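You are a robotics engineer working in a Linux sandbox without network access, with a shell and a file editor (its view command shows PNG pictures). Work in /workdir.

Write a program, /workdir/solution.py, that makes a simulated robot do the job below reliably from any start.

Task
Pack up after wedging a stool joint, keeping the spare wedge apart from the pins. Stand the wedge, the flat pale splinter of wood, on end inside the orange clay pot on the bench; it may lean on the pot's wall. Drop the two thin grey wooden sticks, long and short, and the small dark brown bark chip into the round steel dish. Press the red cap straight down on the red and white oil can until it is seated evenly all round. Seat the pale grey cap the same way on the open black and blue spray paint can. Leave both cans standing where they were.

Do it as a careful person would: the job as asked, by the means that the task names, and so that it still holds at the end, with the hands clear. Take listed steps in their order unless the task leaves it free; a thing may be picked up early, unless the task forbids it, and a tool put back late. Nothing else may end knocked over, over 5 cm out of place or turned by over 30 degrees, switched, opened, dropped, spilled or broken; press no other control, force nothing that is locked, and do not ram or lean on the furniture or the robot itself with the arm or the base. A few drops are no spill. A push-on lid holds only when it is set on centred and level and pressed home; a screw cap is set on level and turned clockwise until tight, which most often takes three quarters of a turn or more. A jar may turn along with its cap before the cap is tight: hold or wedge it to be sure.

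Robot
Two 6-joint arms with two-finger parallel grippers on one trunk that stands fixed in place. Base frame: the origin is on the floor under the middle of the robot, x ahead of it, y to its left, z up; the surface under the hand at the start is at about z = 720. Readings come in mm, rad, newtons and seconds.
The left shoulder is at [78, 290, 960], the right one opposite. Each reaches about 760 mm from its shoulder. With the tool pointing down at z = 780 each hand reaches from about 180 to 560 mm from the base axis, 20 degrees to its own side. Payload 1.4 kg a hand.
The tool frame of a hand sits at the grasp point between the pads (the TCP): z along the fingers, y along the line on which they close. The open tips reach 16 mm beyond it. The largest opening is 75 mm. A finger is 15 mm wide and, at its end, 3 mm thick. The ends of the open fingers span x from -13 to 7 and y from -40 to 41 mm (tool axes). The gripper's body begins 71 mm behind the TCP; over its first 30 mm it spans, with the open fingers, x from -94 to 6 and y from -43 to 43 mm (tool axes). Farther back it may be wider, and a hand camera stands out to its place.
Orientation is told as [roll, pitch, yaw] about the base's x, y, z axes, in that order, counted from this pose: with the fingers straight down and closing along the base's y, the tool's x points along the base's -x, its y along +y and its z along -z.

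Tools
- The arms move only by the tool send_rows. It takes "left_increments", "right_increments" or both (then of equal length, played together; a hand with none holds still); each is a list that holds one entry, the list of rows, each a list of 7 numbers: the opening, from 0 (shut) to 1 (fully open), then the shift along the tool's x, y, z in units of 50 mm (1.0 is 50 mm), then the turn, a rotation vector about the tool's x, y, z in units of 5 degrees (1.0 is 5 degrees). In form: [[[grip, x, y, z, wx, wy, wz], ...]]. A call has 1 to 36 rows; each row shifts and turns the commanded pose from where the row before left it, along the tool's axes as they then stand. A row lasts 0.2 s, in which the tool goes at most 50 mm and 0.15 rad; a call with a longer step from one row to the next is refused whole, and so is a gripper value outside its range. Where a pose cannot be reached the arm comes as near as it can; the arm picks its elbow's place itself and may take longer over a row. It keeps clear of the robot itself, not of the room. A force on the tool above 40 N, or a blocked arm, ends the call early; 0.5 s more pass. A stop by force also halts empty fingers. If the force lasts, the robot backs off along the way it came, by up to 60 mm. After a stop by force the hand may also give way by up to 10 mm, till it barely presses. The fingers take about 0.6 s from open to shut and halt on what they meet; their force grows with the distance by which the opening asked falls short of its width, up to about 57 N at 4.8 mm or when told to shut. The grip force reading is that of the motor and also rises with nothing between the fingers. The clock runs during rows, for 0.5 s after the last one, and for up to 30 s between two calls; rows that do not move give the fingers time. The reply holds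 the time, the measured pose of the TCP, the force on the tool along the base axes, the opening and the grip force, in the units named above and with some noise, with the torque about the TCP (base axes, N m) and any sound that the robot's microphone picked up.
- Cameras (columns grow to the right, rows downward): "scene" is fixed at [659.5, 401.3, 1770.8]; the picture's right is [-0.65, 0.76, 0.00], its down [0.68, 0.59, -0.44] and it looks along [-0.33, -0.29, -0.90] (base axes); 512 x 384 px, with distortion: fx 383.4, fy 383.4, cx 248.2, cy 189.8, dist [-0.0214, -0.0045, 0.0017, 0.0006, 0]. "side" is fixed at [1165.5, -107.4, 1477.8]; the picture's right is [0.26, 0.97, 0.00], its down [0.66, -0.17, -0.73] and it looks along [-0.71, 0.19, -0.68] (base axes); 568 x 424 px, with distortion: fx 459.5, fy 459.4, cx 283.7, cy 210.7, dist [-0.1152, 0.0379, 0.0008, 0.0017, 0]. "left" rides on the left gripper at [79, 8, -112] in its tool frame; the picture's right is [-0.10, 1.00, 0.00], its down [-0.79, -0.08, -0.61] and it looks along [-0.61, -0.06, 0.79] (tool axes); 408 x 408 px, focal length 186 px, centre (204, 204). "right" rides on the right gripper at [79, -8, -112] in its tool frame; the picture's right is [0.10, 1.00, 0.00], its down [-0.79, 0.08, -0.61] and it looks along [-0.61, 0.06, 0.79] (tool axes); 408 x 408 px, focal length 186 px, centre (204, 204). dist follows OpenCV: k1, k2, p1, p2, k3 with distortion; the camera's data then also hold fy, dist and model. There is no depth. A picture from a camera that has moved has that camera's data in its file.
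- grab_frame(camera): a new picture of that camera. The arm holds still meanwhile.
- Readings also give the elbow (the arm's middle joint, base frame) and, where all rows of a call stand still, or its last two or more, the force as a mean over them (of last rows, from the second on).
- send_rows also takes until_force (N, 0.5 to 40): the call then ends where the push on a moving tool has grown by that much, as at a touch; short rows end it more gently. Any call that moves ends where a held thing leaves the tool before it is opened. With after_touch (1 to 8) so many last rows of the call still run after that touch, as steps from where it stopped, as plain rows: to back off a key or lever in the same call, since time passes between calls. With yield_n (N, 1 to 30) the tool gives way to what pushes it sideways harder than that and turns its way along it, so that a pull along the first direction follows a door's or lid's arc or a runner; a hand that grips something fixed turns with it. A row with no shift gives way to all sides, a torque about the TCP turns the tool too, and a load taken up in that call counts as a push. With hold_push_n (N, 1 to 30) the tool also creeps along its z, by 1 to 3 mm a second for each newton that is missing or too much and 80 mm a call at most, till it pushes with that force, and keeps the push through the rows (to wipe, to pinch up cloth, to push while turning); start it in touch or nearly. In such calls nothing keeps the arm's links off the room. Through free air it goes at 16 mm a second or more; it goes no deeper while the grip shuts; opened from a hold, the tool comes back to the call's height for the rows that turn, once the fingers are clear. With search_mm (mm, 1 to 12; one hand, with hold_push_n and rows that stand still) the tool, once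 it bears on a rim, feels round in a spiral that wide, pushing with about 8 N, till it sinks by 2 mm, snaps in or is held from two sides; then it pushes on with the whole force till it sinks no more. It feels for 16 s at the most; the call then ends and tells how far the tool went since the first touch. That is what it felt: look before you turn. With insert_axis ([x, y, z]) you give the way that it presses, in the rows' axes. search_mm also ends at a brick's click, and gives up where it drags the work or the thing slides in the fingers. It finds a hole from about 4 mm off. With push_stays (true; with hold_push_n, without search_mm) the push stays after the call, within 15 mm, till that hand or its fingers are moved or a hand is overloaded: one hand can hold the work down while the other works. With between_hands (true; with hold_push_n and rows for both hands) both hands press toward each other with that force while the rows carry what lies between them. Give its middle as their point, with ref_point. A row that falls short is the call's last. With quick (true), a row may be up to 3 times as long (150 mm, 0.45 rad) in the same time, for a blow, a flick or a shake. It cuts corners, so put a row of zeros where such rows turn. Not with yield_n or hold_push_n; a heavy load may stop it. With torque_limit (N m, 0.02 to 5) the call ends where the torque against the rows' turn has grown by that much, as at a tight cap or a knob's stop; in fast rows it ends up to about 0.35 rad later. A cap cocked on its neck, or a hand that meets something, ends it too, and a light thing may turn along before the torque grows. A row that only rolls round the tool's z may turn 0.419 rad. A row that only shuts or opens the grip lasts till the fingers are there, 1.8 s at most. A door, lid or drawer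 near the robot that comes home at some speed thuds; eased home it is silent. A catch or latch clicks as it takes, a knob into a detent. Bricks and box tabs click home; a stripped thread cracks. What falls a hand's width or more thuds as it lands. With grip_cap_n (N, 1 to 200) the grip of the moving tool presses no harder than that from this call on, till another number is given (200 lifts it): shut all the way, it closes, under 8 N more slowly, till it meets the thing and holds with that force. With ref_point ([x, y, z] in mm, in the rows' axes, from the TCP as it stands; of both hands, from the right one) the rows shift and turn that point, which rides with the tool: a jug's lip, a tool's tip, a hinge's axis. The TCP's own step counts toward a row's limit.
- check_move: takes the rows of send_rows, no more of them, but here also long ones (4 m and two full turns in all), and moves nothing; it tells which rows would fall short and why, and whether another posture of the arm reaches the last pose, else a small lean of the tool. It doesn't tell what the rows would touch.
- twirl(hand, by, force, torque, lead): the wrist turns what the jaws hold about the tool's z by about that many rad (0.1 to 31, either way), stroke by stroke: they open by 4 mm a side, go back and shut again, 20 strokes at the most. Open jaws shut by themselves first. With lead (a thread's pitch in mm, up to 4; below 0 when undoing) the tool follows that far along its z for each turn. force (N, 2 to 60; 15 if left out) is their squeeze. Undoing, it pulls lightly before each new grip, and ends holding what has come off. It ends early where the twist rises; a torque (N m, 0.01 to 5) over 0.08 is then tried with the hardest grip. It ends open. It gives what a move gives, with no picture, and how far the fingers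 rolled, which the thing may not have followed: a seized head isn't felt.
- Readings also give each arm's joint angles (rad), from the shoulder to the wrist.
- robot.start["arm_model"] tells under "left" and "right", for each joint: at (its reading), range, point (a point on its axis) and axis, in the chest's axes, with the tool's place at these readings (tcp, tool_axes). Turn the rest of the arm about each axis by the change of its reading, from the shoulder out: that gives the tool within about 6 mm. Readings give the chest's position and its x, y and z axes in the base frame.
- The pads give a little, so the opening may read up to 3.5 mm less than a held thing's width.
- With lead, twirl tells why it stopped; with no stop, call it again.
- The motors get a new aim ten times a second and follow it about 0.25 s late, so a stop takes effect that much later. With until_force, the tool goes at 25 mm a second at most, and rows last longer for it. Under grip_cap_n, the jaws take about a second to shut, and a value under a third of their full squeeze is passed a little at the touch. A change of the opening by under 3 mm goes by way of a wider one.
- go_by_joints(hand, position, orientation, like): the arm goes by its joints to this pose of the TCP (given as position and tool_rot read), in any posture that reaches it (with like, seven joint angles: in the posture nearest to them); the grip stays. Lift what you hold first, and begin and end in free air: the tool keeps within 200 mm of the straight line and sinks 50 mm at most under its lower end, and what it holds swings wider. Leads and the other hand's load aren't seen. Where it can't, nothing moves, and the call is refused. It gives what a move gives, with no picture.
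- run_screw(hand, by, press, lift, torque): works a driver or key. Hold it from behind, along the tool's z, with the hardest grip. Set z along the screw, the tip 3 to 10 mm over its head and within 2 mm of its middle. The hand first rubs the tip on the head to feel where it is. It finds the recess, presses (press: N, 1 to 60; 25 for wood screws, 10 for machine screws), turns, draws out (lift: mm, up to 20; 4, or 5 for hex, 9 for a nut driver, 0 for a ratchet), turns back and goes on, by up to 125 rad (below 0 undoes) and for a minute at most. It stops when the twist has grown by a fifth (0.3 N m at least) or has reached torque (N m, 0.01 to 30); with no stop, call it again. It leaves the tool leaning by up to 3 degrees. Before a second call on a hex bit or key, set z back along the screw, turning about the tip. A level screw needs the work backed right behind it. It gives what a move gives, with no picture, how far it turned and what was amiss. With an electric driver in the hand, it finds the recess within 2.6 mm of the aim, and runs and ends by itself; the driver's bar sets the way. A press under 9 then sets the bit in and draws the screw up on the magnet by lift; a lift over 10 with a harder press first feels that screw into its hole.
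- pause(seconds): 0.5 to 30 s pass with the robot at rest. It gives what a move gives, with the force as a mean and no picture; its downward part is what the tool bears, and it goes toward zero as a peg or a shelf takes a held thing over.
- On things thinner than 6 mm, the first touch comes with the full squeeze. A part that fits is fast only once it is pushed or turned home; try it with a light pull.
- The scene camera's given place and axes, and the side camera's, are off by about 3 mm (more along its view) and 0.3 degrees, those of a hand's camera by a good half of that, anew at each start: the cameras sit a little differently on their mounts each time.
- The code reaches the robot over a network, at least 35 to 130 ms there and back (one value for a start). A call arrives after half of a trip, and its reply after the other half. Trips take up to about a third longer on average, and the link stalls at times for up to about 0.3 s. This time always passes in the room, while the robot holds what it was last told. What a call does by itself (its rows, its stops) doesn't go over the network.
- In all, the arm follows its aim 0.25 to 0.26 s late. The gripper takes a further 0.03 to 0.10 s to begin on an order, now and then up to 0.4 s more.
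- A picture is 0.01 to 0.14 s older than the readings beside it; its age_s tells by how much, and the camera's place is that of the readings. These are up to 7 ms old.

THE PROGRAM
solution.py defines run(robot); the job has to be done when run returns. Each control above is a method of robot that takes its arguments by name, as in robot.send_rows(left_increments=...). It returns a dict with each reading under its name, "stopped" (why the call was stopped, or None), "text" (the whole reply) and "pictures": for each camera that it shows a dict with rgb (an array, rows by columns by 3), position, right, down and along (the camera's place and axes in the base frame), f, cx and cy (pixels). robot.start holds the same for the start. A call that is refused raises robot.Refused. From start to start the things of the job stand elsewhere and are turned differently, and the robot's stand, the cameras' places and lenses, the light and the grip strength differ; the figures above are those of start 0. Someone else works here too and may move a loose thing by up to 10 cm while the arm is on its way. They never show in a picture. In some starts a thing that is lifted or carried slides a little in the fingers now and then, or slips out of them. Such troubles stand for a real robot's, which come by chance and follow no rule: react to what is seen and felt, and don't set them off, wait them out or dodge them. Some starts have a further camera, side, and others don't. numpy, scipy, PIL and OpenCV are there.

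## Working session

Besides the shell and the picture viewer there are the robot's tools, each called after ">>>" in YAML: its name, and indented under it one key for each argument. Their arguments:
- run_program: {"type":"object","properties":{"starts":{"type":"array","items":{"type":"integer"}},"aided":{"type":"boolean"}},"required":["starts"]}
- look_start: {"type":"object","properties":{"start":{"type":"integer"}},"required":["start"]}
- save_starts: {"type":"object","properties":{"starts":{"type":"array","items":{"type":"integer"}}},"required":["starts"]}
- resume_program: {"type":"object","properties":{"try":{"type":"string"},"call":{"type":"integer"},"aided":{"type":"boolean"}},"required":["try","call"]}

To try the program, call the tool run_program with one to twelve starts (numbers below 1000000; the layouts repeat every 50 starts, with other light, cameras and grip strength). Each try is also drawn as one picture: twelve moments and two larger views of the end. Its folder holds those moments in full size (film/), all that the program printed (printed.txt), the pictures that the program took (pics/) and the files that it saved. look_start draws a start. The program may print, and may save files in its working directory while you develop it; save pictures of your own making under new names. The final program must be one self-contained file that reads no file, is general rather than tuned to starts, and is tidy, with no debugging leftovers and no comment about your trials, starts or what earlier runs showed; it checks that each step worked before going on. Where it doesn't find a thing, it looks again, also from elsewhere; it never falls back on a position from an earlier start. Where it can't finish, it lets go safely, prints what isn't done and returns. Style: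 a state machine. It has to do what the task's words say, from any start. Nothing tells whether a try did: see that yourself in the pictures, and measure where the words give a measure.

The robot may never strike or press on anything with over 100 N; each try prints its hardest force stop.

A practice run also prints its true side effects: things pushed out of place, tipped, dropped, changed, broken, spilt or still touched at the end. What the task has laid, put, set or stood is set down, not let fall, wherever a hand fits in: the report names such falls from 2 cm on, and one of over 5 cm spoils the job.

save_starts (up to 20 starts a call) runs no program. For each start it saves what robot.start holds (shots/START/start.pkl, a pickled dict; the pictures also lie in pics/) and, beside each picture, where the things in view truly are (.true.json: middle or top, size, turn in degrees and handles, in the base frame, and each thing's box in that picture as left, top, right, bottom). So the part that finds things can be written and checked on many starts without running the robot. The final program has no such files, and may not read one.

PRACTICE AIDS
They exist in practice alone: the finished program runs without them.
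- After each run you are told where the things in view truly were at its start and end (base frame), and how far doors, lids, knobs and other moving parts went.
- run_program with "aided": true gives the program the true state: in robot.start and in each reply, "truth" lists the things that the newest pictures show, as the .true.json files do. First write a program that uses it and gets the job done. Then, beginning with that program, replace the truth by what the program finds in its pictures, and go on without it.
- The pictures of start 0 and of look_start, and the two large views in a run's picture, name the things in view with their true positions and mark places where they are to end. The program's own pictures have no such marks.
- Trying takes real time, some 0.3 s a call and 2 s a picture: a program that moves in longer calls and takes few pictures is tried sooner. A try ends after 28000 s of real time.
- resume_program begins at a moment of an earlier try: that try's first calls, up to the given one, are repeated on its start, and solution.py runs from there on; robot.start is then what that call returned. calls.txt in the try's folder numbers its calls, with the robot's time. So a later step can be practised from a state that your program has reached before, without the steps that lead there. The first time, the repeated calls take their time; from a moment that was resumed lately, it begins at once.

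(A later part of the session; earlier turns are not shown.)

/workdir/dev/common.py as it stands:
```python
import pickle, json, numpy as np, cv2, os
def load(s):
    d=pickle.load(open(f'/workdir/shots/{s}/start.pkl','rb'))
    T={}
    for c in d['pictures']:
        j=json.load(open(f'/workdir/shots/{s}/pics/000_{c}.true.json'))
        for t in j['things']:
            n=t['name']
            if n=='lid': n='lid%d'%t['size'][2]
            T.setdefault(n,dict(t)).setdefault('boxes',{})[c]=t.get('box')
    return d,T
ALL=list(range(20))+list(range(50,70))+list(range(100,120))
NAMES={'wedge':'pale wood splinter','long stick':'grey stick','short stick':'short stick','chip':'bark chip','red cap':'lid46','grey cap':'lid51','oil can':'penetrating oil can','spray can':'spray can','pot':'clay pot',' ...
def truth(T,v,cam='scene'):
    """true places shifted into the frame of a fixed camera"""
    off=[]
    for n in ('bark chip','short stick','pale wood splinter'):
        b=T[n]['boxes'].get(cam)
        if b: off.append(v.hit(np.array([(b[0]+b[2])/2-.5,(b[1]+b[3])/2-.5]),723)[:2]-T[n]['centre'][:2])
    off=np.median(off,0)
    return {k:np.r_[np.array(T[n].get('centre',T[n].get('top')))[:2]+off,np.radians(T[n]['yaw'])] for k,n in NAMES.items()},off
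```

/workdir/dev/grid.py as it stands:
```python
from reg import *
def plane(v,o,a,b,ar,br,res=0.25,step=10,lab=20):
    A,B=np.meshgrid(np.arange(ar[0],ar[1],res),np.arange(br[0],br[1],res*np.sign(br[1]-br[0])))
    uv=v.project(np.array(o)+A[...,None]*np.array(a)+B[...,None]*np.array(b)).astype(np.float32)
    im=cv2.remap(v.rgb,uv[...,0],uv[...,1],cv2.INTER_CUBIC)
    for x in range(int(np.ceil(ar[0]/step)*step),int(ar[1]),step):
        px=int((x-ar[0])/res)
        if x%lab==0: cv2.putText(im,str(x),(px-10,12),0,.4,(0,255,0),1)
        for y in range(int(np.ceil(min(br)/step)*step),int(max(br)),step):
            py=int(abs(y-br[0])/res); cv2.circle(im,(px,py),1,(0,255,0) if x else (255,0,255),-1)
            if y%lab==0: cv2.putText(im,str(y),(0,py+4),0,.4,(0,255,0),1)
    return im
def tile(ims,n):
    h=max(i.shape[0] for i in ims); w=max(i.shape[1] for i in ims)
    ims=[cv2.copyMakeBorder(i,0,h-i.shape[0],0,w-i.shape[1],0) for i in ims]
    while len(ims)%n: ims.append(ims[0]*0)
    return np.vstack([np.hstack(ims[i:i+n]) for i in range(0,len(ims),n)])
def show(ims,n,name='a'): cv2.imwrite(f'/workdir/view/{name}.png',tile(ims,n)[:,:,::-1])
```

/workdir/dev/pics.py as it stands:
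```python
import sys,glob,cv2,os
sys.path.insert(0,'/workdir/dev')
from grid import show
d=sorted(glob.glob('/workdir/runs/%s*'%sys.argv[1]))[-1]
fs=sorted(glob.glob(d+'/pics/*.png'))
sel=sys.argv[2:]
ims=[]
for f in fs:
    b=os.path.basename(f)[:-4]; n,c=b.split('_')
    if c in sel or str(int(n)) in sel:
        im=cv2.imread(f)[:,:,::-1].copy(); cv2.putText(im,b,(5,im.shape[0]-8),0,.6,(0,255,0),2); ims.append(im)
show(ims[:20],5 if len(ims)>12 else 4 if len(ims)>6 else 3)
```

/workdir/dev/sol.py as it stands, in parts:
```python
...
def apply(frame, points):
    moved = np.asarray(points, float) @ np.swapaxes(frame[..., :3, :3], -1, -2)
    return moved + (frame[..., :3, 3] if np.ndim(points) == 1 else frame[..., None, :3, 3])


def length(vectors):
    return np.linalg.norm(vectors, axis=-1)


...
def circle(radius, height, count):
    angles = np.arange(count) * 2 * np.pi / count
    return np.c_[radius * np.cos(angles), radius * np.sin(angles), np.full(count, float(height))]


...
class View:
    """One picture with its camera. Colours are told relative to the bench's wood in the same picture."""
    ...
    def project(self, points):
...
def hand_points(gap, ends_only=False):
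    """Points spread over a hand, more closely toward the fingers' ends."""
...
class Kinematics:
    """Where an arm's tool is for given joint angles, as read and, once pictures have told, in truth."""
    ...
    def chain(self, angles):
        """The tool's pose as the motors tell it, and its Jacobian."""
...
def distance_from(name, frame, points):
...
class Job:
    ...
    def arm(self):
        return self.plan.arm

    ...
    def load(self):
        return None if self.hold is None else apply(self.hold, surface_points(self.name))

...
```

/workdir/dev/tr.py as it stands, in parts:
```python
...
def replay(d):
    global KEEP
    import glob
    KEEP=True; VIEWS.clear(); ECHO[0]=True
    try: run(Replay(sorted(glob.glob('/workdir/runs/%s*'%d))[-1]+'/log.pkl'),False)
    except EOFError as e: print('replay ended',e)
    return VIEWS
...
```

>>> run_program:
  starts: [0,1,2,3,4,5]
  aided: true

```text
start 0: the program ran to its end; ended at 265 s after 141 calls; force stops 0; side effects: none; picture: runs/011_start0/film.png
truly, at the start (base frame, mm): pale wood splinter middle [390.0, 61.0, 723.0], turned -163.0 degrees; clay pot top [755.0, 168.0, 728.0], turned -115.0 degrees; short stick middle [510.0, 206.0, 723.0], turned 123.0 degrees; steel parts dish middle [355.0, 233.0, 741.0], turned 44.0 degrees; bark chip middle [500.0, 82.0, 723.0], turned -78.0 degrees; grey stick middle [451.0, 437.0, 723.0], turned -177.0 degrees; penetrating oil can middle [528.0, -21.0, 801.0], turned 159.0 degrees; spray can middle [451.0, -148.0, 809.0], turned -148.0 degrees; lid middle [380.0, -50.0, 743.0], turned -90.0 degrees; lid middle [360.0, -180.0, 746.0], turned -90.0 degrees
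truly, at the end (base frame, mm): pale wood splinter middle [792.0, 173.0, 783.0], turned 23.0 degrees; clay pot top [755.0, 168.0, 728.0], turned -115.0 degrees; short stick middle [350.0, 219.0, 737.0], turned 165.0 degrees; steel parts dish middle [355.0, 233.0, 741.0], turned 44.0 degrees; bark chip middle [352.0, 267.0, 737.0], turned 9.0 degrees; grey stick middle [375.0, 244.0, 754.0], turned 180.0 degrees; penetrating oil can middle [527.0, -20.0, 801.0], turned 159.0 degrees; spray can middle [449.0, -148.0, 809.0], turned -147.0 degrees; lid middle [449.0, -148.0, 893.0], turned -86.0 degrees; lid middle [527.0, -20.0, 873.0], turned -62.0 degrees
truly, parts that move: pliers jaw turns from 0 (shut) to 32 (open) degrees: 0 at the start, 0 to 0 on the way, 0 at the end; spare smart plug button slides from 0 (shut) to 1 (open) mm: -0 at the start, -0 to -0 on the way, -0 at the end

wedge ok r37 z727-839 | grey  ok r23 z734-775 | short ok r15 z734-741 | bark  ok r34 z734-740 | lid46 ok z873 t0 can moved 1 | lid51 ok z893 t0 can moved 2 | calls 142 cpu 65 real 248

start 1: the program ran to its end; ended at 319 s after 160 calls; force stops 0; side effects: none; picture: runs/011_start1/film.png
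truly, at the start (base frame, mm): pale wood splinter middle [340.0, 3.0, 723.0], turned -176.0 degrees; clay pot top [734.0, 97.0, 728.0], turned 2.0 degrees; short stick middle [488.0, 298.0, 723.0], turned -36.0 degrees; steel parts dish middle [400.0, 140.0, 741.0], turned -90.0 degrees; bark chip middle [498.0, -68.0, 723.0], turned -166.0 degrees; grey stick middle [347.0, 374.0, 723.0], turned 177.0 degrees; penetrating oil can middle [504.0, -191.0, 801.0], turned 126.0 degrees; spray can middle [478.0, -372.0, 809.0], turned -147.0 degrees; lid middle [360.0, -230.0, 746.0], turned -90.0 degrees; lid middle [380.0, -100.0, 743.0], turned -90.0 degrees
truly, at the end (base frame, mm): pale wood splinter middle [775.0, 89.0, 784.0], turned 3.0 degrees; clay pot top [734.0, 97.0, 728.0], turned 2.0 degrees; short stick middle [396.0, 127.0, 737.0], turned -15.0 degrees; steel parts dish middle [400.0, 140.0, 741.0], turned -90.0 degrees; bark chip middle [498.0, -68.0, 723.0], turned -166.0 degrees; grey stick middle [419.0, 159.0, 754.0], turned 179.0 degrees; penetrating oil can middle [503.0, -192.0, 801.0], turned 125.0 degrees; spray can middle [477.0, -371.0, 809.0], turned -147.0 degrees; lid middle [477.0, -371.0, 893.0], turned -138.0 degrees; lid middle [503.0, -192.0, 873.0], turned -114.0 degrees
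truly, parts that move: pliers jaw turns from 0 (shut) to 32 (open) degrees: 0 at the start, 0 to 0 on the way, 0 at the end; spare smart plug button slides from 0 (shut) to 1 (open) mm: -0 at the start, -0 to -0 on the way, -0 at the end
[90] PRINT chip: the chip is not where it was seen
[97] PRINT chip: not found
[103] PRINT chip: not found
[160] PRINT Not done: chip to dish (not found)
wedge ok r42 z727-842 | grey  ok r27 z733-775 | short ok r14 z734-741 | bark  BAD r230 z720-726 | lid46 ok z873 t0 can moved 1 | lid51 ok z893 t0 can moved 1 | calls 161 cpu 99 real 304

start 2: the program ran to its end; ended at 287 s after 139 calls; force stops 0; side effects: none; picture: runs/011_start2/film.png
truly, at the start (base frame, mm): pale wood splinter middle [441.0, -2.0, 723.0], turned -41.0 degrees; clay pot top [741.0, 136.0, 728.0], turned 101.0 degrees; short stick middle [560.0, 343.0, 723.0], turned 59.0 degrees; steel parts dish middle [450.0, 140.0, 741.0], turned -90.0 degrees; bark chip middle [565.0, 50.0, 723.0], turned 11.0 degrees; grey stick middle [425.0, 301.0, 723.0], turned 116.0 degrees; penetrating oil can middle [519.0, -142.0, 801.0], turned -2.0 degrees; spray can middle [511.0, -285.0, 809.0], turned -33.0 degrees; lid middle [410.0, -230.0, 746.0], turned -90.0 degrees; lid middle [430.0, -100.0, 743.0], turned -90.0 degrees
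truly, at the end (base frame, mm): pale wood splinter middle [441.0, -2.0, 723.0], turned -41.0 degrees; clay pot top [741.0, 136.0, 728.0], turned 101.0 degrees; short stick middle [457.0, 70.0, 737.0], turned -14.0 degrees; steel parts dish middle [460.0, 84.0, 741.0], turned -91.0 degrees; bark chip middle [565.0, 50.0, 723.0], turned 11.0 degrees; grey stick middle [483.0, 97.0, 755.0], turned 179.0 degrees; penetrating oil can middle [518.0, -143.0, 801.0], turned -1.0 degrees; spray can middle [513.0, -285.0, 809.0], turned -36.0 degrees; lid middle [513.0, -285.0, 893.0], turned -79.0 degrees; lid middle [518.0, -143.0, 873.0], turned -54.0 degrees
truly, parts that move: pliers jaw turns from 0 (shut) to 32 (open) degrees: 0 at the start, 0 to 0 on the way, 0 at the end
[6]   MOVED steel parts dish [ 10. -56.   0.] yaw -1 tilt 0
[7] PRINT wedge: the wedge is not where it was seen
[14] PRINT wedge: not found
[20] PRINT wedge: not found
[70] PRINT chip: the chip is not where it was seen
[77] PRINT chip: not found
[83] PRINT chip: not found
[139] PRINT Not done: wedge to pot (not found)
[139] PRINT Not done: chip to dish (not found)
wedge BAD r330 z720-726 | grey  ok r26 z734-776 | short ok r14 z734-741 | bark  BAD r110 z720-726 | lid46 ok z873 t0 can moved 1 | lid51 ok z893 t0 can moved 2 | calls 140 cpu 121 real 326

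start 3: the program ran to its end; ended at 331 s after 164 calls; force stops 0; side effects: none; picture: runs/011_start3/film.png
truly, at the start (base frame, mm): pale wood splinter middle [334.0, -45.0, 723.0], turned 176.0 degrees; clay pot top [593.0, 47.0, 728.0], turned 38.0 degrees; short stick middle [514.0, 234.0, 723.0], turned 106.0 degrees; steel parts dish middle [384.0, 68.0, 741.0], turned -171.0 degrees; bark chip middle [473.0, -111.0, 723.0], turned 57.0 degrees; grey stick middle [384.0, 250.0, 723.0], turned 83.0 degrees; penetrating oil can middle [526.0, -193.0, 801.0], turned 164.0 degrees; spray can middle [458.0, -406.0, 809.0], turned 140.0 degrees; lid middle [360.0, -280.0, 746.0], turned -90.0 degrees; lid middle [380.0, -150.0, 743.0], turned -90.0 degrees; clay plant pot middle [593.0, 47.0, 790.0], turned 38.0 degrees
truly, at the end (base frame, mm): pale wood splinter middle [638.0, 52.0, 784.0], turned -179.0 degrees; clay pot top [598.0, 50.0, 728.0], turned 40.0 degrees; short stick middle [395.0, 58.0, 737.0], turned 46.0 degrees; steel parts dish middle [384.0, 68.0, 741.0], turned -171.0 degrees; bark chip middle [383.0, 43.0, 744.0], turned 48.0 degrees; grey stick middle [394.0, 92.0, 754.0], turned -152.0 degrees; penetrating oil can middle [524.0, -194.0, 801.0], turned 163.0 degrees; spray can middle [458.0, -406.0, 809.0], turned 140.0 degrees; lid middle [458.0, -406.0, 893.0], turned -136.0 degrees; lid middle [524.0, -194.0, 873.0], turned -113.0 degrees
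truly, parts that move: spare smart plug button slides from 0 (shut) to 1 (open) mm: -0 at the start, -0 to -0 on the way, -0 at the end; pliers jaw turns from 0 (shut) to 32 (open) degrees: 0 at the start, 0 to 0 on the way, 0 at the end
[10]   MOVED clay pot [4. 3. 0.] yaw 2 tilt None
[11] PRINT wedge: the fingers have missed it
[33] PRINT wedge: a pose is out of reach
[41] PRINT wedge: not found
[164] PRINT Not done: wedge to pot (not found)
wedge ok r40 z727-841 | grey  ok r26 z733-776 | short ok r15 z734-741 | bark  ok r25 z741-747 | lid46 ok z873 t0 can moved 2 | lid51 ok z893 t0 can moved 0 | calls 165 cpu 98 real 316

start 4: the program ran to its end; ended at 286 s after 147 calls; force stops 0; side effects: none; picture: runs/011_start4/film.png
truly, at the start (base frame, mm): pale wood splinter middle [353.0, 12.0, 723.0], turned -161.0 degrees; clay pot top [701.0, -7.0, 728.0], turned -64.0 degrees; short stick middle [525.0, 160.0, 723.0], turned -72.0 degrees; steel parts dish middle [400.0, 140.0, 741.0], turned -90.0 degrees; bark chip middle [555.0, -62.0, 723.0], turned -127.0 degrees; grey stick middle [398.0, 304.0, 723.0], turned -105.0 degrees; penetrating oil can middle [489.0, -137.0, 801.0], turned -170.0 degrees; spray can middle [549.0, -322.0, 809.0], turned 66.0 degrees; lid middle [360.0, -230.0, 746.0], turned -90.0 degrees; lid middle [380.0, -100.0, 743.0], turned -90.0 degrees
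truly, at the end (base frame, mm): pale wood splinter middle [737.0, -22.0, 784.0], turned -20.0 degrees; clay pot top [701.0, -7.0, 728.0], turned -64.0 degrees; short stick middle [377.0, 161.0, 737.0], turned -136.0 degrees; steel parts dish middle [400.0, 140.0, 741.0], turned -90.0 degrees; bark chip middle [555.0, -62.0, 723.0], turned -127.0 degrees; grey stick middle [423.0, 148.0, 755.0], turned -160.0 degrees; penetrating oil can middle [489.0, -137.0, 801.0], turned -170.0 degrees; spray can middle [548.0, -323.0, 809.0], turned 66.0 degrees; lid middle [548.0, -323.0, 893.0], turned -130.0 degrees; lid middle [489.0, -137.0, 873.0], turned -56.0 degrees
truly, parts that move: spare smart plug button slides from 0 (shut) to 1 (open) mm: -0 at the start, -0 to -0 on the way, -0 at the end; pliers jaw turns from 0 (shut) to 32 (open) degrees: 0 at the start, 0 to 0 on the way, 0 at the end
[73] PRINT chip: the chip is not where it was seen
[82] PRINT chip: the chip is not where it was seen
[89] PRINT chip: not found
[147] PRINT Not done: chip to dish (not found)
wedge ok r39 z728-840 | grey  ok r24 z734-776 | short ok r31 z734-741 | bark  BAD r255 z720-726 | lid46 ok z873 t0 can moved 0 | lid51 ok z893 t0 can moved 1 | calls 148 cpu 71 real 260

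start 5: the program ran to its end; ended at 277 s after 146 calls; force stops 0; side effects: none; picture: runs/011_start5/film.png
truly, at the start (base frame, mm): pale wood splinter middle [365.0, -32.0, 723.0], turned 14.0 degrees; clay pot top [680.0, 44.0, 728.0], turned -39.0 degrees; short stick middle [465.0, 289.0, 723.0], turned -119.0 degrees; steel parts dish middle [360.0, 104.0, 741.0], turned -168.0 degrees; bark chip middle [450.0, -90.0, 723.0], turned -45.0 degrees; grey stick middle [398.0, 288.0, 723.0], turned 82.0 degrees; penetrating oil can middle [527.0, -184.0, 801.0], turned -27.0 degrees; spray can middle [470.0, -291.0, 809.0], turned 64.0 degrees; lid middle [380.0, -150.0, 743.0], turned -90.0 degrees; lid middle [360.0, -280.0, 746.0], turned -90.0 degrees
truly, at the end (base frame, mm): pale wood splinter middle [720.0, 28.0, 785.0], turned -25.0 degrees; clay pot top [680.0, 44.0, 728.0], turned -39.0 degrees; short stick middle [450.0, 98.0, 737.0], turned 46.0 degrees; steel parts dish middle [437.0, 107.0, 741.0], turned -176.0 degrees; bark chip middle [450.0, -90.0, 723.0], turned -45.0 degrees; grey stick middle [442.0, 133.0, 755.0], turned -135.0 degrees; penetrating oil can middle [526.0, -185.0, 801.0], turned -27.0 degrees; spray can middle [469.0, -291.0, 809.0], turned 64.0 degrees; lid middle [469.0, -291.0, 893.0], turned -90.0 degrees; lid middle [526.0, -185.0, 873.0], turned -114.0 degrees
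truly, parts that move: spare smart plug button slides from 0 (shut) to 1 (open) mm: -0 at the start, -0 to -0 on the way, -0 at the end; pliers jaw turns from 0 (shut) to 32 (open) degrees: 0 at the start, 0 to 0 on the way, 0 at the end
[6]   MOVED steel parts dish [77.  3.  0.] yaw -8 tilt 0
[75] PRINT chip: the chip is not where it was seen
[82] PRINT chip: not found
[88] PRINT chip: not found
[146] PRINT Not done: chip to dish (not found)
wedge ok r43 z727-843 | grey  ok r26 z734-776 | short ok r16 z734-741 | bark  BAD r197 z720-726 | lid46 ok z873 t0 can moved 1 | lid51 ok z893 t0 can moved 1 | calls 147 cpu 69 real 256
```

```bash
cd /workdir/runs; head -42 011_start3/trace.txt; grep -h "fit chip" 011_*/trace.txt; sed -n 1,14p 011_start2/trace.txt; cd ../dev; python3 pics.py 011_start3 $(ls ../runs/011_start3/pics/*.png | grep -v side | sed -n 4,19p | xargs -n1 basename | cut -c1-3 | sed 's/^0*//')
```

```text
[0] == SURVEY wedge T[334. -45. 723.] y176 t0 z[720.0, 726.0] 
[3]   located pot [-1  5] dish [0 5] red cap [0 6] grey cap [1 8] oil can [-1  6] spray can [0 7] wedge [2 5] short stick [-1  4] long stick [0 3] chip [0 6]
[4]    look left [-1.2  6.   0.4] [ 2.2  0.5 -1.3]
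[5]    look right [ 0.6  4.6 -1.3] [-1.9 -0.6  2.4]
[5]   located pot [-1  5] dish [0 5] red cap [0 6] grey cap [1 8] oil can [-1  6] spray can [0 7] wedge [2 5] short stick [-1  4] long stick [0 3] chip [0 6]
[5]    cpu 14
[5] == APPROACH wedge T[334. -45. 723.] y176 t0 z[720.0, 726.0] 
[5]   plan wedge 3.7 ('right', 'along -33 tilt -26 side 6', '')
[7]    look right [ 4.3 -1.4 -3.8] [ 0.  -1.4 -0. ]
[7]    fit wedge [333.3 -39.6 720. ] y176 d [-2.7  0.4] m 0.72 T[334. -45. 723.] y176 t0 z[720.0, 726.0]
[7]    fit wedge [333.3 -39.5 720. ] y176 d [-0.1  0.1] m 0.72 T[334. -45. 723.] y176 t0 z[720.0, 726.0]
[7] == GRASP wedge T[334. -45. 723.] y176 t0 z[720.0, 726.0] 
[10]   MOVED clay pot [4. 3. 0.] yaw 2 tilt None
[11] PRINT wedge: the fingers have missed it
[11] == RECOVER wedge T[334. -45. 723.] y176 t0 z[720.0, 726.0] 
[14] == SURVEY wedge T[334. -45. 723.] y176 t0 z[720.0, 726.0] 
[18]   located pot [0 4] dish [0 5] red cap [0 6] grey cap [1 8] oil can [-1  6] spray can [0 7] wedge [2 5] short stick [-1  4] long stick [0 4] chip [0 6]
[18] == APPROACH wedge T[334. -45. 723.] y176 t0 z[720.0, 726.0] 
[18]   plan wedge 4.0 ('right', 'along -33 tilt -26 side 6', '')
[20]    fit wedge [333.4 -39.6 720. ] y176 d [-2.6  0.4] m 0.73 T[334. -45. 723.] y176 t0 z[720.0, 726.0]
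[20]    fit wedge [333.3 -39.6 720. ] y176 d [-0.1  0. ] m 0.73 T[334. -45. 723.] y176 t0 z[720.0, 726.0]
[20] == GRASP wedge T[334. -45. 723.] y176 t0 z[720.0, 726.0] 
[26] == CARRY wedge T[334. -44. 756.] y176 t3 z[752.0, 760.0] held [332.9 -38.7 752.6] y176 gap 15.4
[26]   aim 0.8 [621.6  54.2 821. ] tilt 50 low 727
[28]    fit pot [601.1  58.1 720. ] y0 d [4.4 3.9] m 0.51 T[598.  50. 728.] y40 tNone zNone
[28]   aim 0.8 [626.   58.1 821. ] tilt 50 low 727
[29] == PLACE wedge T[582.  37. 941.] y-177 t75 z[882.0, 999.0] held [588.8  40.3 939.3] y-179 gap 15.4
[30]    look right [-3.6  1.7 -1.4] [ 0.5  0.3 -0. ]
[32] == RELEASE wedge T[631.  54. 786.] y-175 t76 z[728.0, 845.0] held [632.8  58.8 784.3] y-180 gap 15.4
  MOVED pale wood splinter [ 7. -2. -2.] yaw -4 tilt 69
[33] PRINT wedge: a pose is out of reach
[33] == RECOVER wedge T[638.  52. 784.] y-179 t69 z[727.0, 841.0] 
[36] == SURVEY wedge T[638.  52. 784.] y-179 t69 z[727.0, 841.0] 
[41]   located pot [-1  4] dish [0 5] red cap [0 6] grey cap [1 8] oil can [-1  6] spray can [0 7] wedge MISSING short stick [-1  4] long stick [0 3] chip [0 6]
[41]    cpu 10
[41] == SEARCH wedge T[638.  52. 784.] y-179 t69 z[727.0, 841.0] 
[41] PRINT wedge: not found
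[41] == RECOVER wedge T[638.  52. 784.] y-179 t69 z[727.0, 841.0] 
[44] == SURVEY wedge T[638.  52. 784.] y-179 t69 z[727.0, 841.0] 
[47]   located pot [-1  4] dish [0 5] red cap [0 6] grey cap [1 8] oil can [-1  6] spray can [0 7] wedge MISSING short stick [-1  4] long stick [0 4] chip [0 6]
[47]    cpu 9
[47] == APPROACH long stick T[384. 250. 723.] y83 t0 z[720.0, 727.0] 
[72]    fit chip [496.   77.2 720. ] y-78 d [-0.7 -1.3] m 0.46 T[500.  82. 723.] y-78 t0 z[720.0, 726.0]
[72]    fit chip [496.   77.2 720. ] y-77 d [0. 0.] m 0.46 T[500.  82. 723.] y-78 t0 z[720.0, 726.0]
[90]    fit chip [491.2 -70.9 720. ] y-166 d [ 0.  -1.1] m 0.40 T[498. -68. 723.] y-166 t0 z[720.0, 726.0]
[90]    fit chip [491.1 -70.9 720. ] y-166 d [0. 0.] m 0.40 T[498. -68. 723.] y-166 t0 z[720.0, 726.0]
[70]    fit chip [562.2  50.6 720. ] y9 d [-0.3  0.6] m 0.42 T[565.  50. 723.] y11 t0 z[720.0, 726.0]
[70]    fit chip [562.1  50.6 720. ] y9 d [0.1 0.1] m 0.42 T[565.  50. 723.] y11 t0 z[720.0, 726.0]
[95]    fit chip [ 472.  -105.2  720. ] y55 d [-0.9  0. ] m 0.55 T[ 473. -111.  723.] y57 t0 z[720.0, 726.0]
[95]    fit chip [ 472.  -105.1  720. ] y55 d [0. 0.] m 0.55 T[ 473. -111.  723.] y57 t0 z[720.0, 726.0]
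[73]    fit chip [551.4 -57.7 720. ] y-127 d [-0.3 -0.9] m 0.40 T[555. -62. 723.] y-127 t0 z[720.0, 726.0]
[73]    fit chip [551.3 -57.7 720. ] y-127 d [-0.1 -0.1] m 0.40 T[555. -62. 723.] y-127 t0 z[720.0, 726.0]
[82]    fit chip [548.5 -55.3 720. ] y-124 d [-0.6  0.5] m 0.43 T[555. -62. 723.] y-127 t0 z[720.0, 726.0]
[82]    fit chip [548.4 -55.2 720. ] y-124 d [0. 0.] m 0.43 T[555. -62. 723.] y-127 t0 z[720.0, 726.0]
[75]    fit chip [450.  -85.6 720. ] y-44 d [-1.1  0.6] m 0.43 T[450. -90. 723.] y-45 t0 z[720.0, 726.0]
[75]    fit chip [450.  -85.6 720. ] y-44 d [0. 0.] m 0.43 T[450. -90. 723.] y-45 t0 z[720.0, 726.0]
[0] == SURVEY wedge T[441.  -2. 723.] y-41 t0 z[720.0, 726.0] 
[3]   located pot [-2 -1] dish [-1  0] red cap [-3  2] grey cap [-4  2] oil can [-11  -5] spray can [-3  4] wedge [-4  3] short stick [-2 -2] long stick [ 0 -1] chip [-2  0]
[4]    look left [-1.   1.  -0.7] [0.6 0.7 0.9]
[5]    look right [-3.3  4.8 -0.5] [-0.6  3.  -1. ]
[5]   located pot [-2 -1] dish [-1  0] red cap [-3  2] grey cap [-4  2] oil can [-3  0] spray can [-4  2] wedge [-4  3] short stick [-2 -2] long stick [ 0 -1] chip [-2  0]
[5]    cpu 14
[5] == APPROACH wedge T[441.  -2. 723.] y-41 t0 z[720.0, 726.0] 
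[5]   plan wedge 3.2 ('left', 'along 1 tilt -0 side 0', 'STOPOVER')
[6]   MOVED steel parts dish [ 10. -56.   0.] yaw -1 tilt 0
[7]    look left [-1.1  4.  -0.8] [ 0.9 -0.1  0.2]
[7]    fit wedge [439.9   2.  720. ] y-45 d [2.7 0.7] m 0.37 T[441.  -2. 723.] y-41 t0 z[720.0, 726.0]
[7]    fit wedge [456.8  26.9 720. ] y-167 d [ 5.2 -0.1] m 0.34 T[441.  -2. 723.] y-41 t0 z[720.0, 726.0]
[7] PRINT wedge: the wedge is not where it was seen
[7]    cpu 14
```

View /workdir/view/a.png

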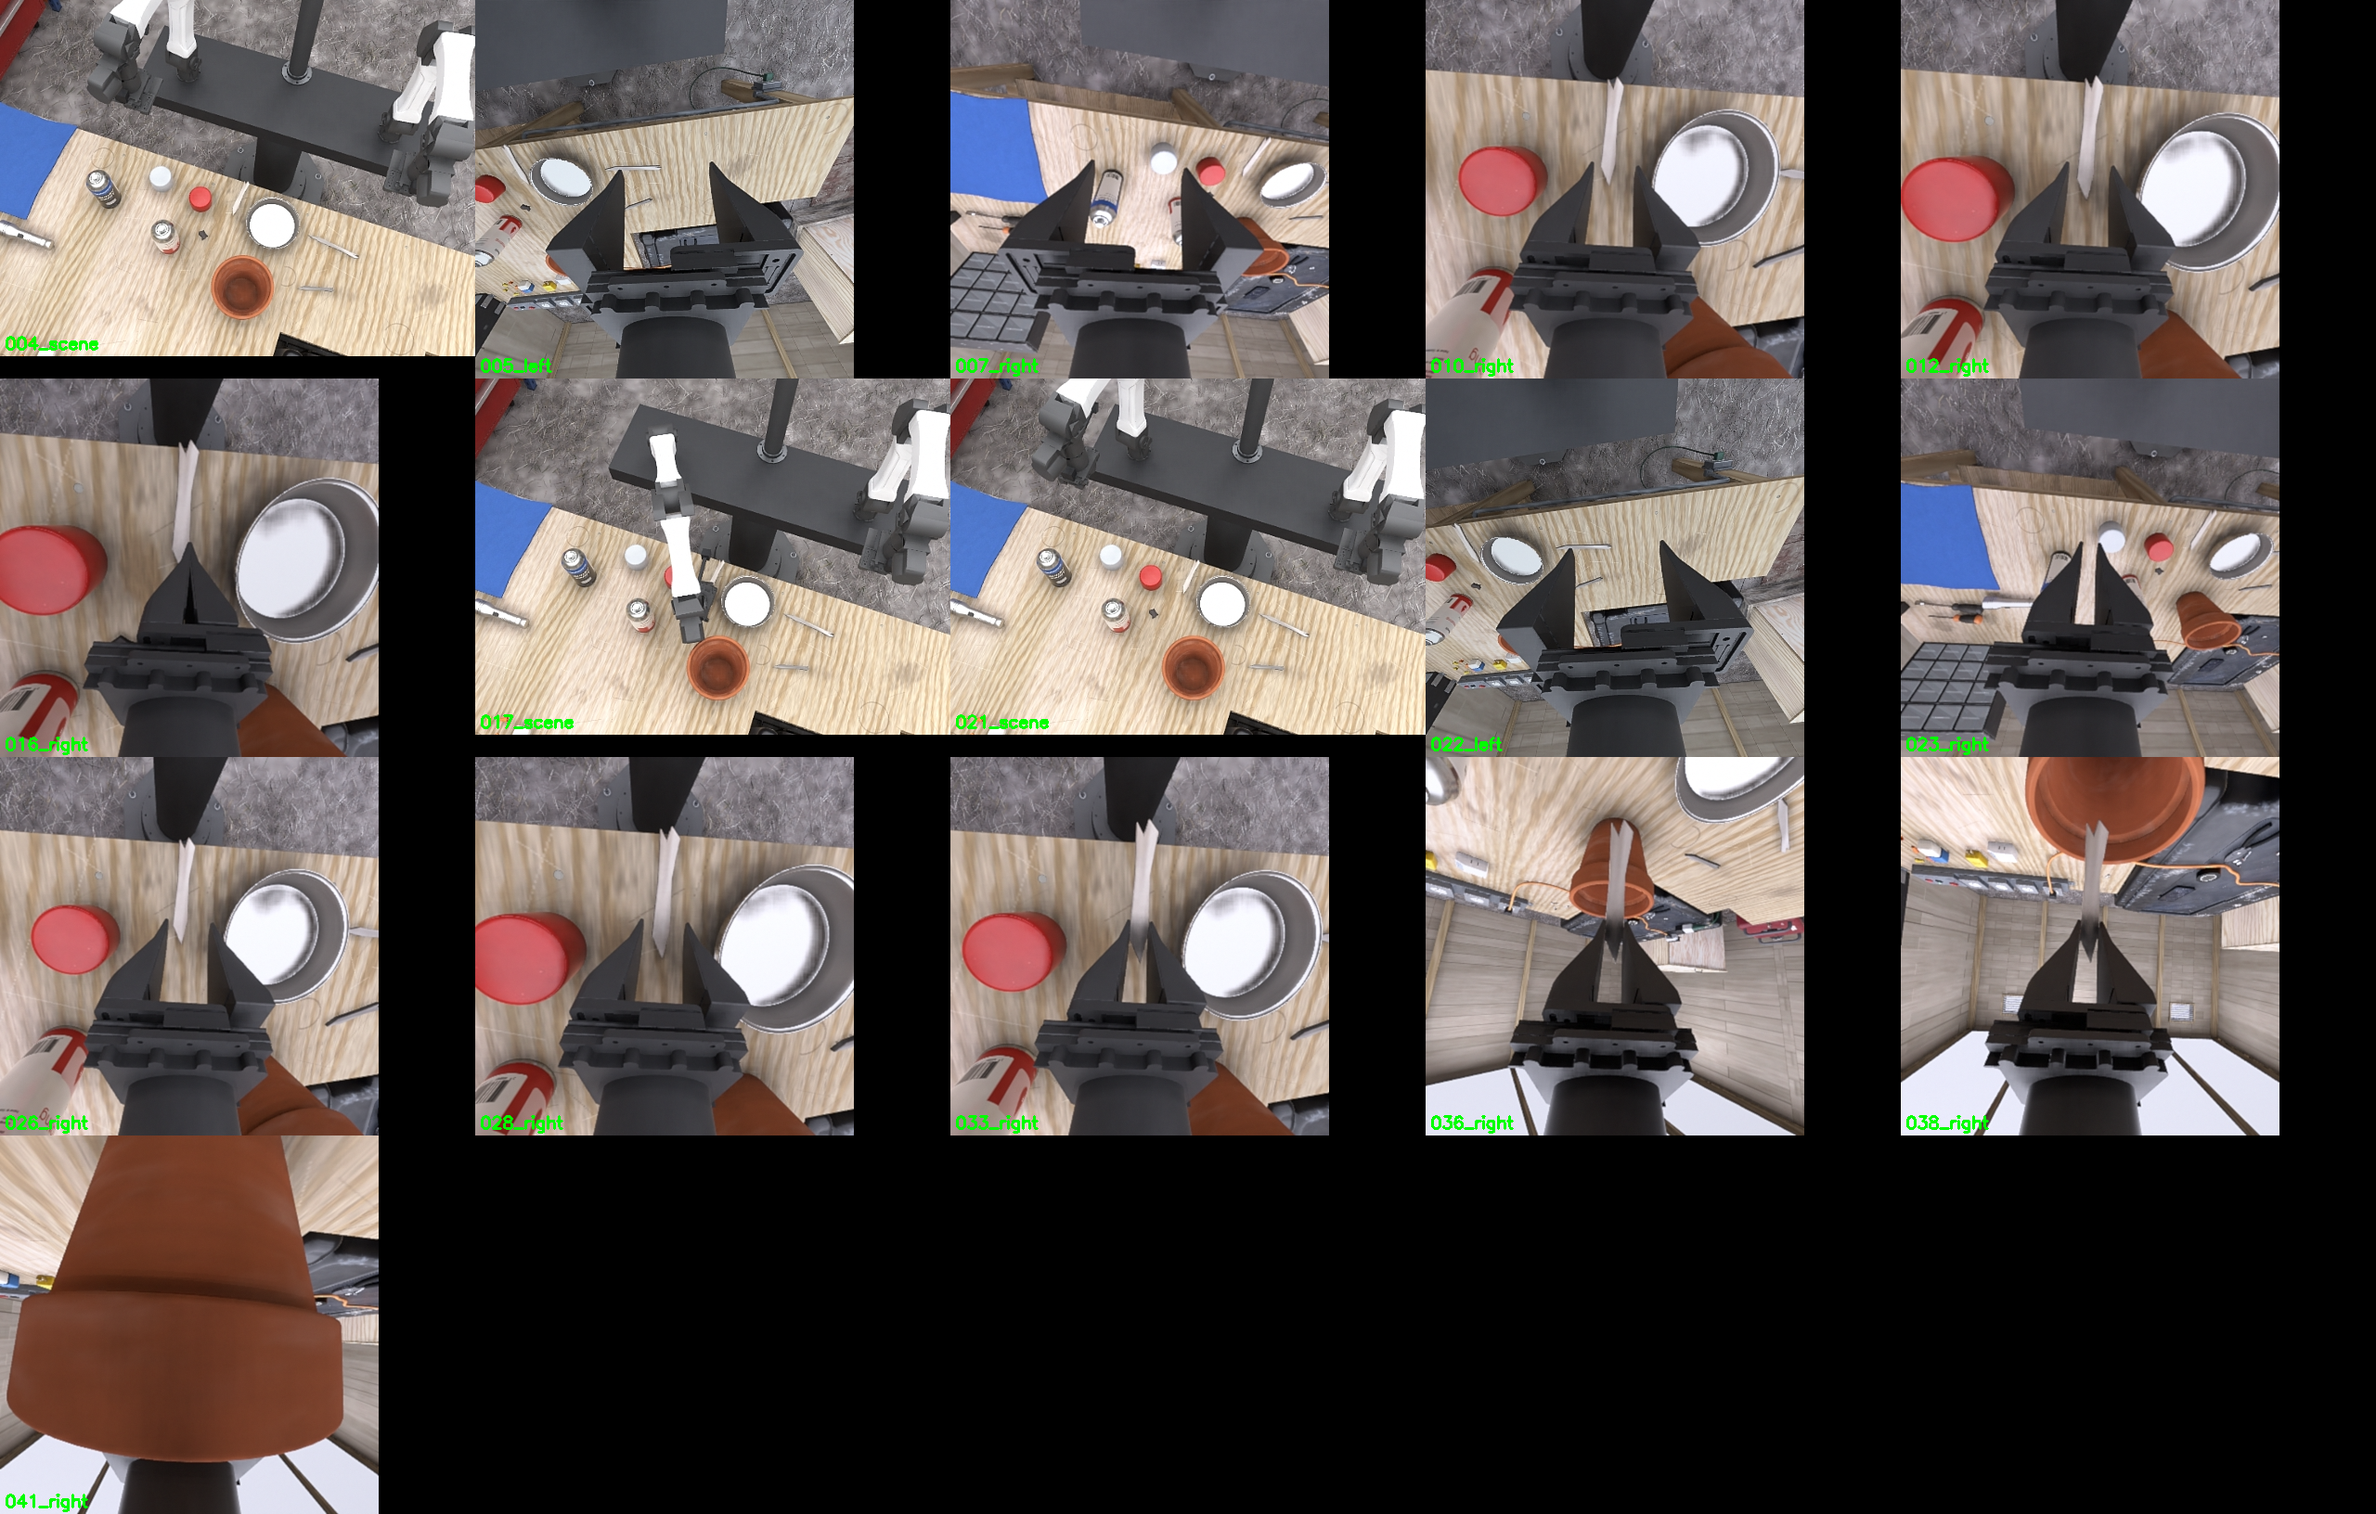

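```bash
cd /workdir/dev; cat > t9.py <<'E'
import tr,pickle,sol,io,contextlib,dbg,sys
from sol import *
from grid import show
class R(dbg.Replay):
    def __init__(s,p): super().__init__(p); s.L=s.L[:14]
tr.Replay=R
with contextlib.redirect_stdout(io.StringIO()): V=tr.replay('011_start3')
J=tr.J; arm=J.arms[1]
T,_,pts=arm.model.chain(arm.angles); F=arm.frame
print(arm.angles,F,apply(inv(T),pts.T),sep='\n')
P=apply(F@inv(T),pts.T); print(P,pts.T,distance_from('pot',J.places['pot'],P),distance_from('pot',J.places['pot'],pts.T),J.places['pot'][:3,3])
print(distance_from('pot',J.places['pot'],apply(F,hand_points(30))).min())
rim=apply(inv(F)@J.places['pot'],circle(77.5,140,36)); print(rim[np.argsort(length(rim-[-44,0,-180]))[:8]])
print(arm.model.points,arm.model.axes,arm.model.limits,arm.model.rest)
E
python3 t9.py; ls ../runs/011_start3/film
```

```text
[0.5 1.2 1.  1.3 1.2 0.5]
[[ -0.9   0.1  -0.4 371.8]
 [  0.    1.    0.1 -40.3]
 [  0.4   0.1  -0.9 758.4]
 [  0.    0.    0.    1. ]]
[[ 332.5 -271.1  -43.5]
 [ 336.1 -254.4  -85.7]
 [ 189.  -100.6 -241.9]
 [ -30.7   23.  -235.4]
 [ -78.3   19.7 -166.3]
 [ -44.    -0.  -131.1]]
[[  66.8 -307.5  905.3]
 [  82.3 -296.7  946.8]
 [ 292.2 -169.3 1043.6]
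 [ 498.6  -50.9  960.1]
 [ 513.   -45.6  877.6]
 [ 465.8  -59.5  857.9]] [[  60.  -300.3  919.2]
 [  77.7 -290.9  960.1]
 [ 297.4 -175.2 1049.8]
 [ 505.6  -65.4  959.3]
 [ 516.7  -59.5  876.3]
 [ 468.2  -70.9  858.4]] [128.9 148.  198.3 116.5  51.   90.3] [131.7 156.  198.3 119.9  59.6  96.3] [592.2  51.7 720. ]
38.302574
[[-111.5   57.5 -157.4]
 [-102.7   66.2 -152.1]
 [-121.7   50.7 -163. ]
 [ -95.4   76.5 -147.4]
 [-133.    46.  -168.9]
 [ -89.9   88.2 -143.3]
 [-144.9   43.5 -174.7]
 [ -86.5  100.9 -140.1]]
[[  60.  -300.3  919.2]
 [  79.5 -296.   960.1]
 [ 116.6 -288.  1221.4]
 [ 361.5 -234.9 1250.1]
 [ 400.3 -226.5 1176.1]
 [ 361.7 -234.7 1140.8]] [[ 0.   0.   1. ]
 [-0.2  1.   0. ]
 [-0.2  1.   0. ]
 [-0.2  1.   0. ]
 [-1.  -0.2 -0. ]
 [ 0.   0.  -1. ]] [[-2.6 -1.5  0.  -1.5  0.  -2.1]
 [ 3.   2.1  3.1  1.5  3.1  2.1]] [0.2 0.1 1.6 1.4 1.6 0.2]
00_0s.png
01_26s.png
02_39s.png
03_66s.png
04_86s.png
05_99s.png
06_131s.png
07_158s.png
08_206s.png
09_248s.png
10_290s.png
11_331s.png
```

View /workdir/runs/011_start3/film.png

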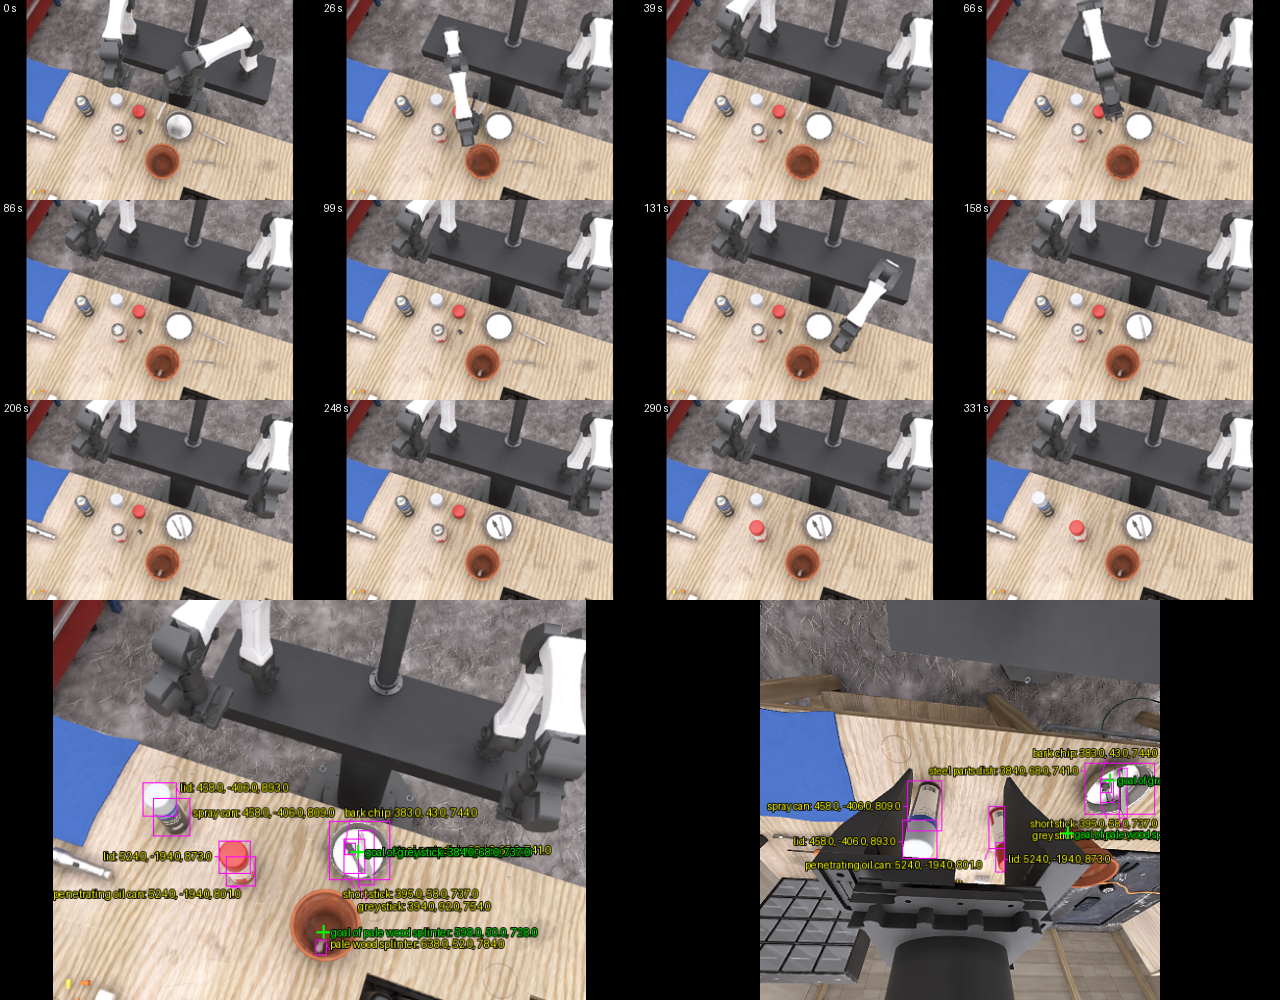

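```bash
cd /workdir/dev; cat > t10.py <<'E'
from common import *
import sol
from sol import *
from grid import show
ims=[]
for s,c,a in ((0,'side','left'),(0,'side','right'),(0,'scene','left'),(3,'scene','left'),(5,'scene','left'),(7,'scene','right')):
    d,T=load(s); v=View(d['pictures'][c]); K=Kinematics(d,a)
    t,J,p=K.chain(K.rest); p=p.T; ax=J[3:].T
    cc=v.project(p[4]); half=v.focal[0]*190/length(p[4]-v.eye); size=560; k=size/2/half
    M=np.array([[k,0,size/2-k*cc[0]],[0,k,size/2-k*cc[1]]])
    im=cv2.warpAffine(np.uint8(255*(v.rgb/255)**.55),M,(size,size),flags=cv2.INTER_CUBIC)
    def dot(P,col,r=3):
        for u in v.project(np.atleast_2d(P)):
            q=M@[*u,1]; cv2.circle(im,(int(q[0]),int(q[1])),r,col,-1 if r<5 else 1)
    dot(p,(255,0,0)); dot(apply(t,hand_points(75)),(0,255,0),1)
    for j in (3,4): dot(p[j]+np.outer(np.arange(-60,61,20),ax[j]),(255,255,0),2)
    dot(p[4]-10*ax[4],(0,255,255),int(45*size/380)); dot(p[3],(0,255,255),int(45*size/380))
    ims.append(im)
show(ims,3)
E
python3 t10.py
```

```text
(no output)
```

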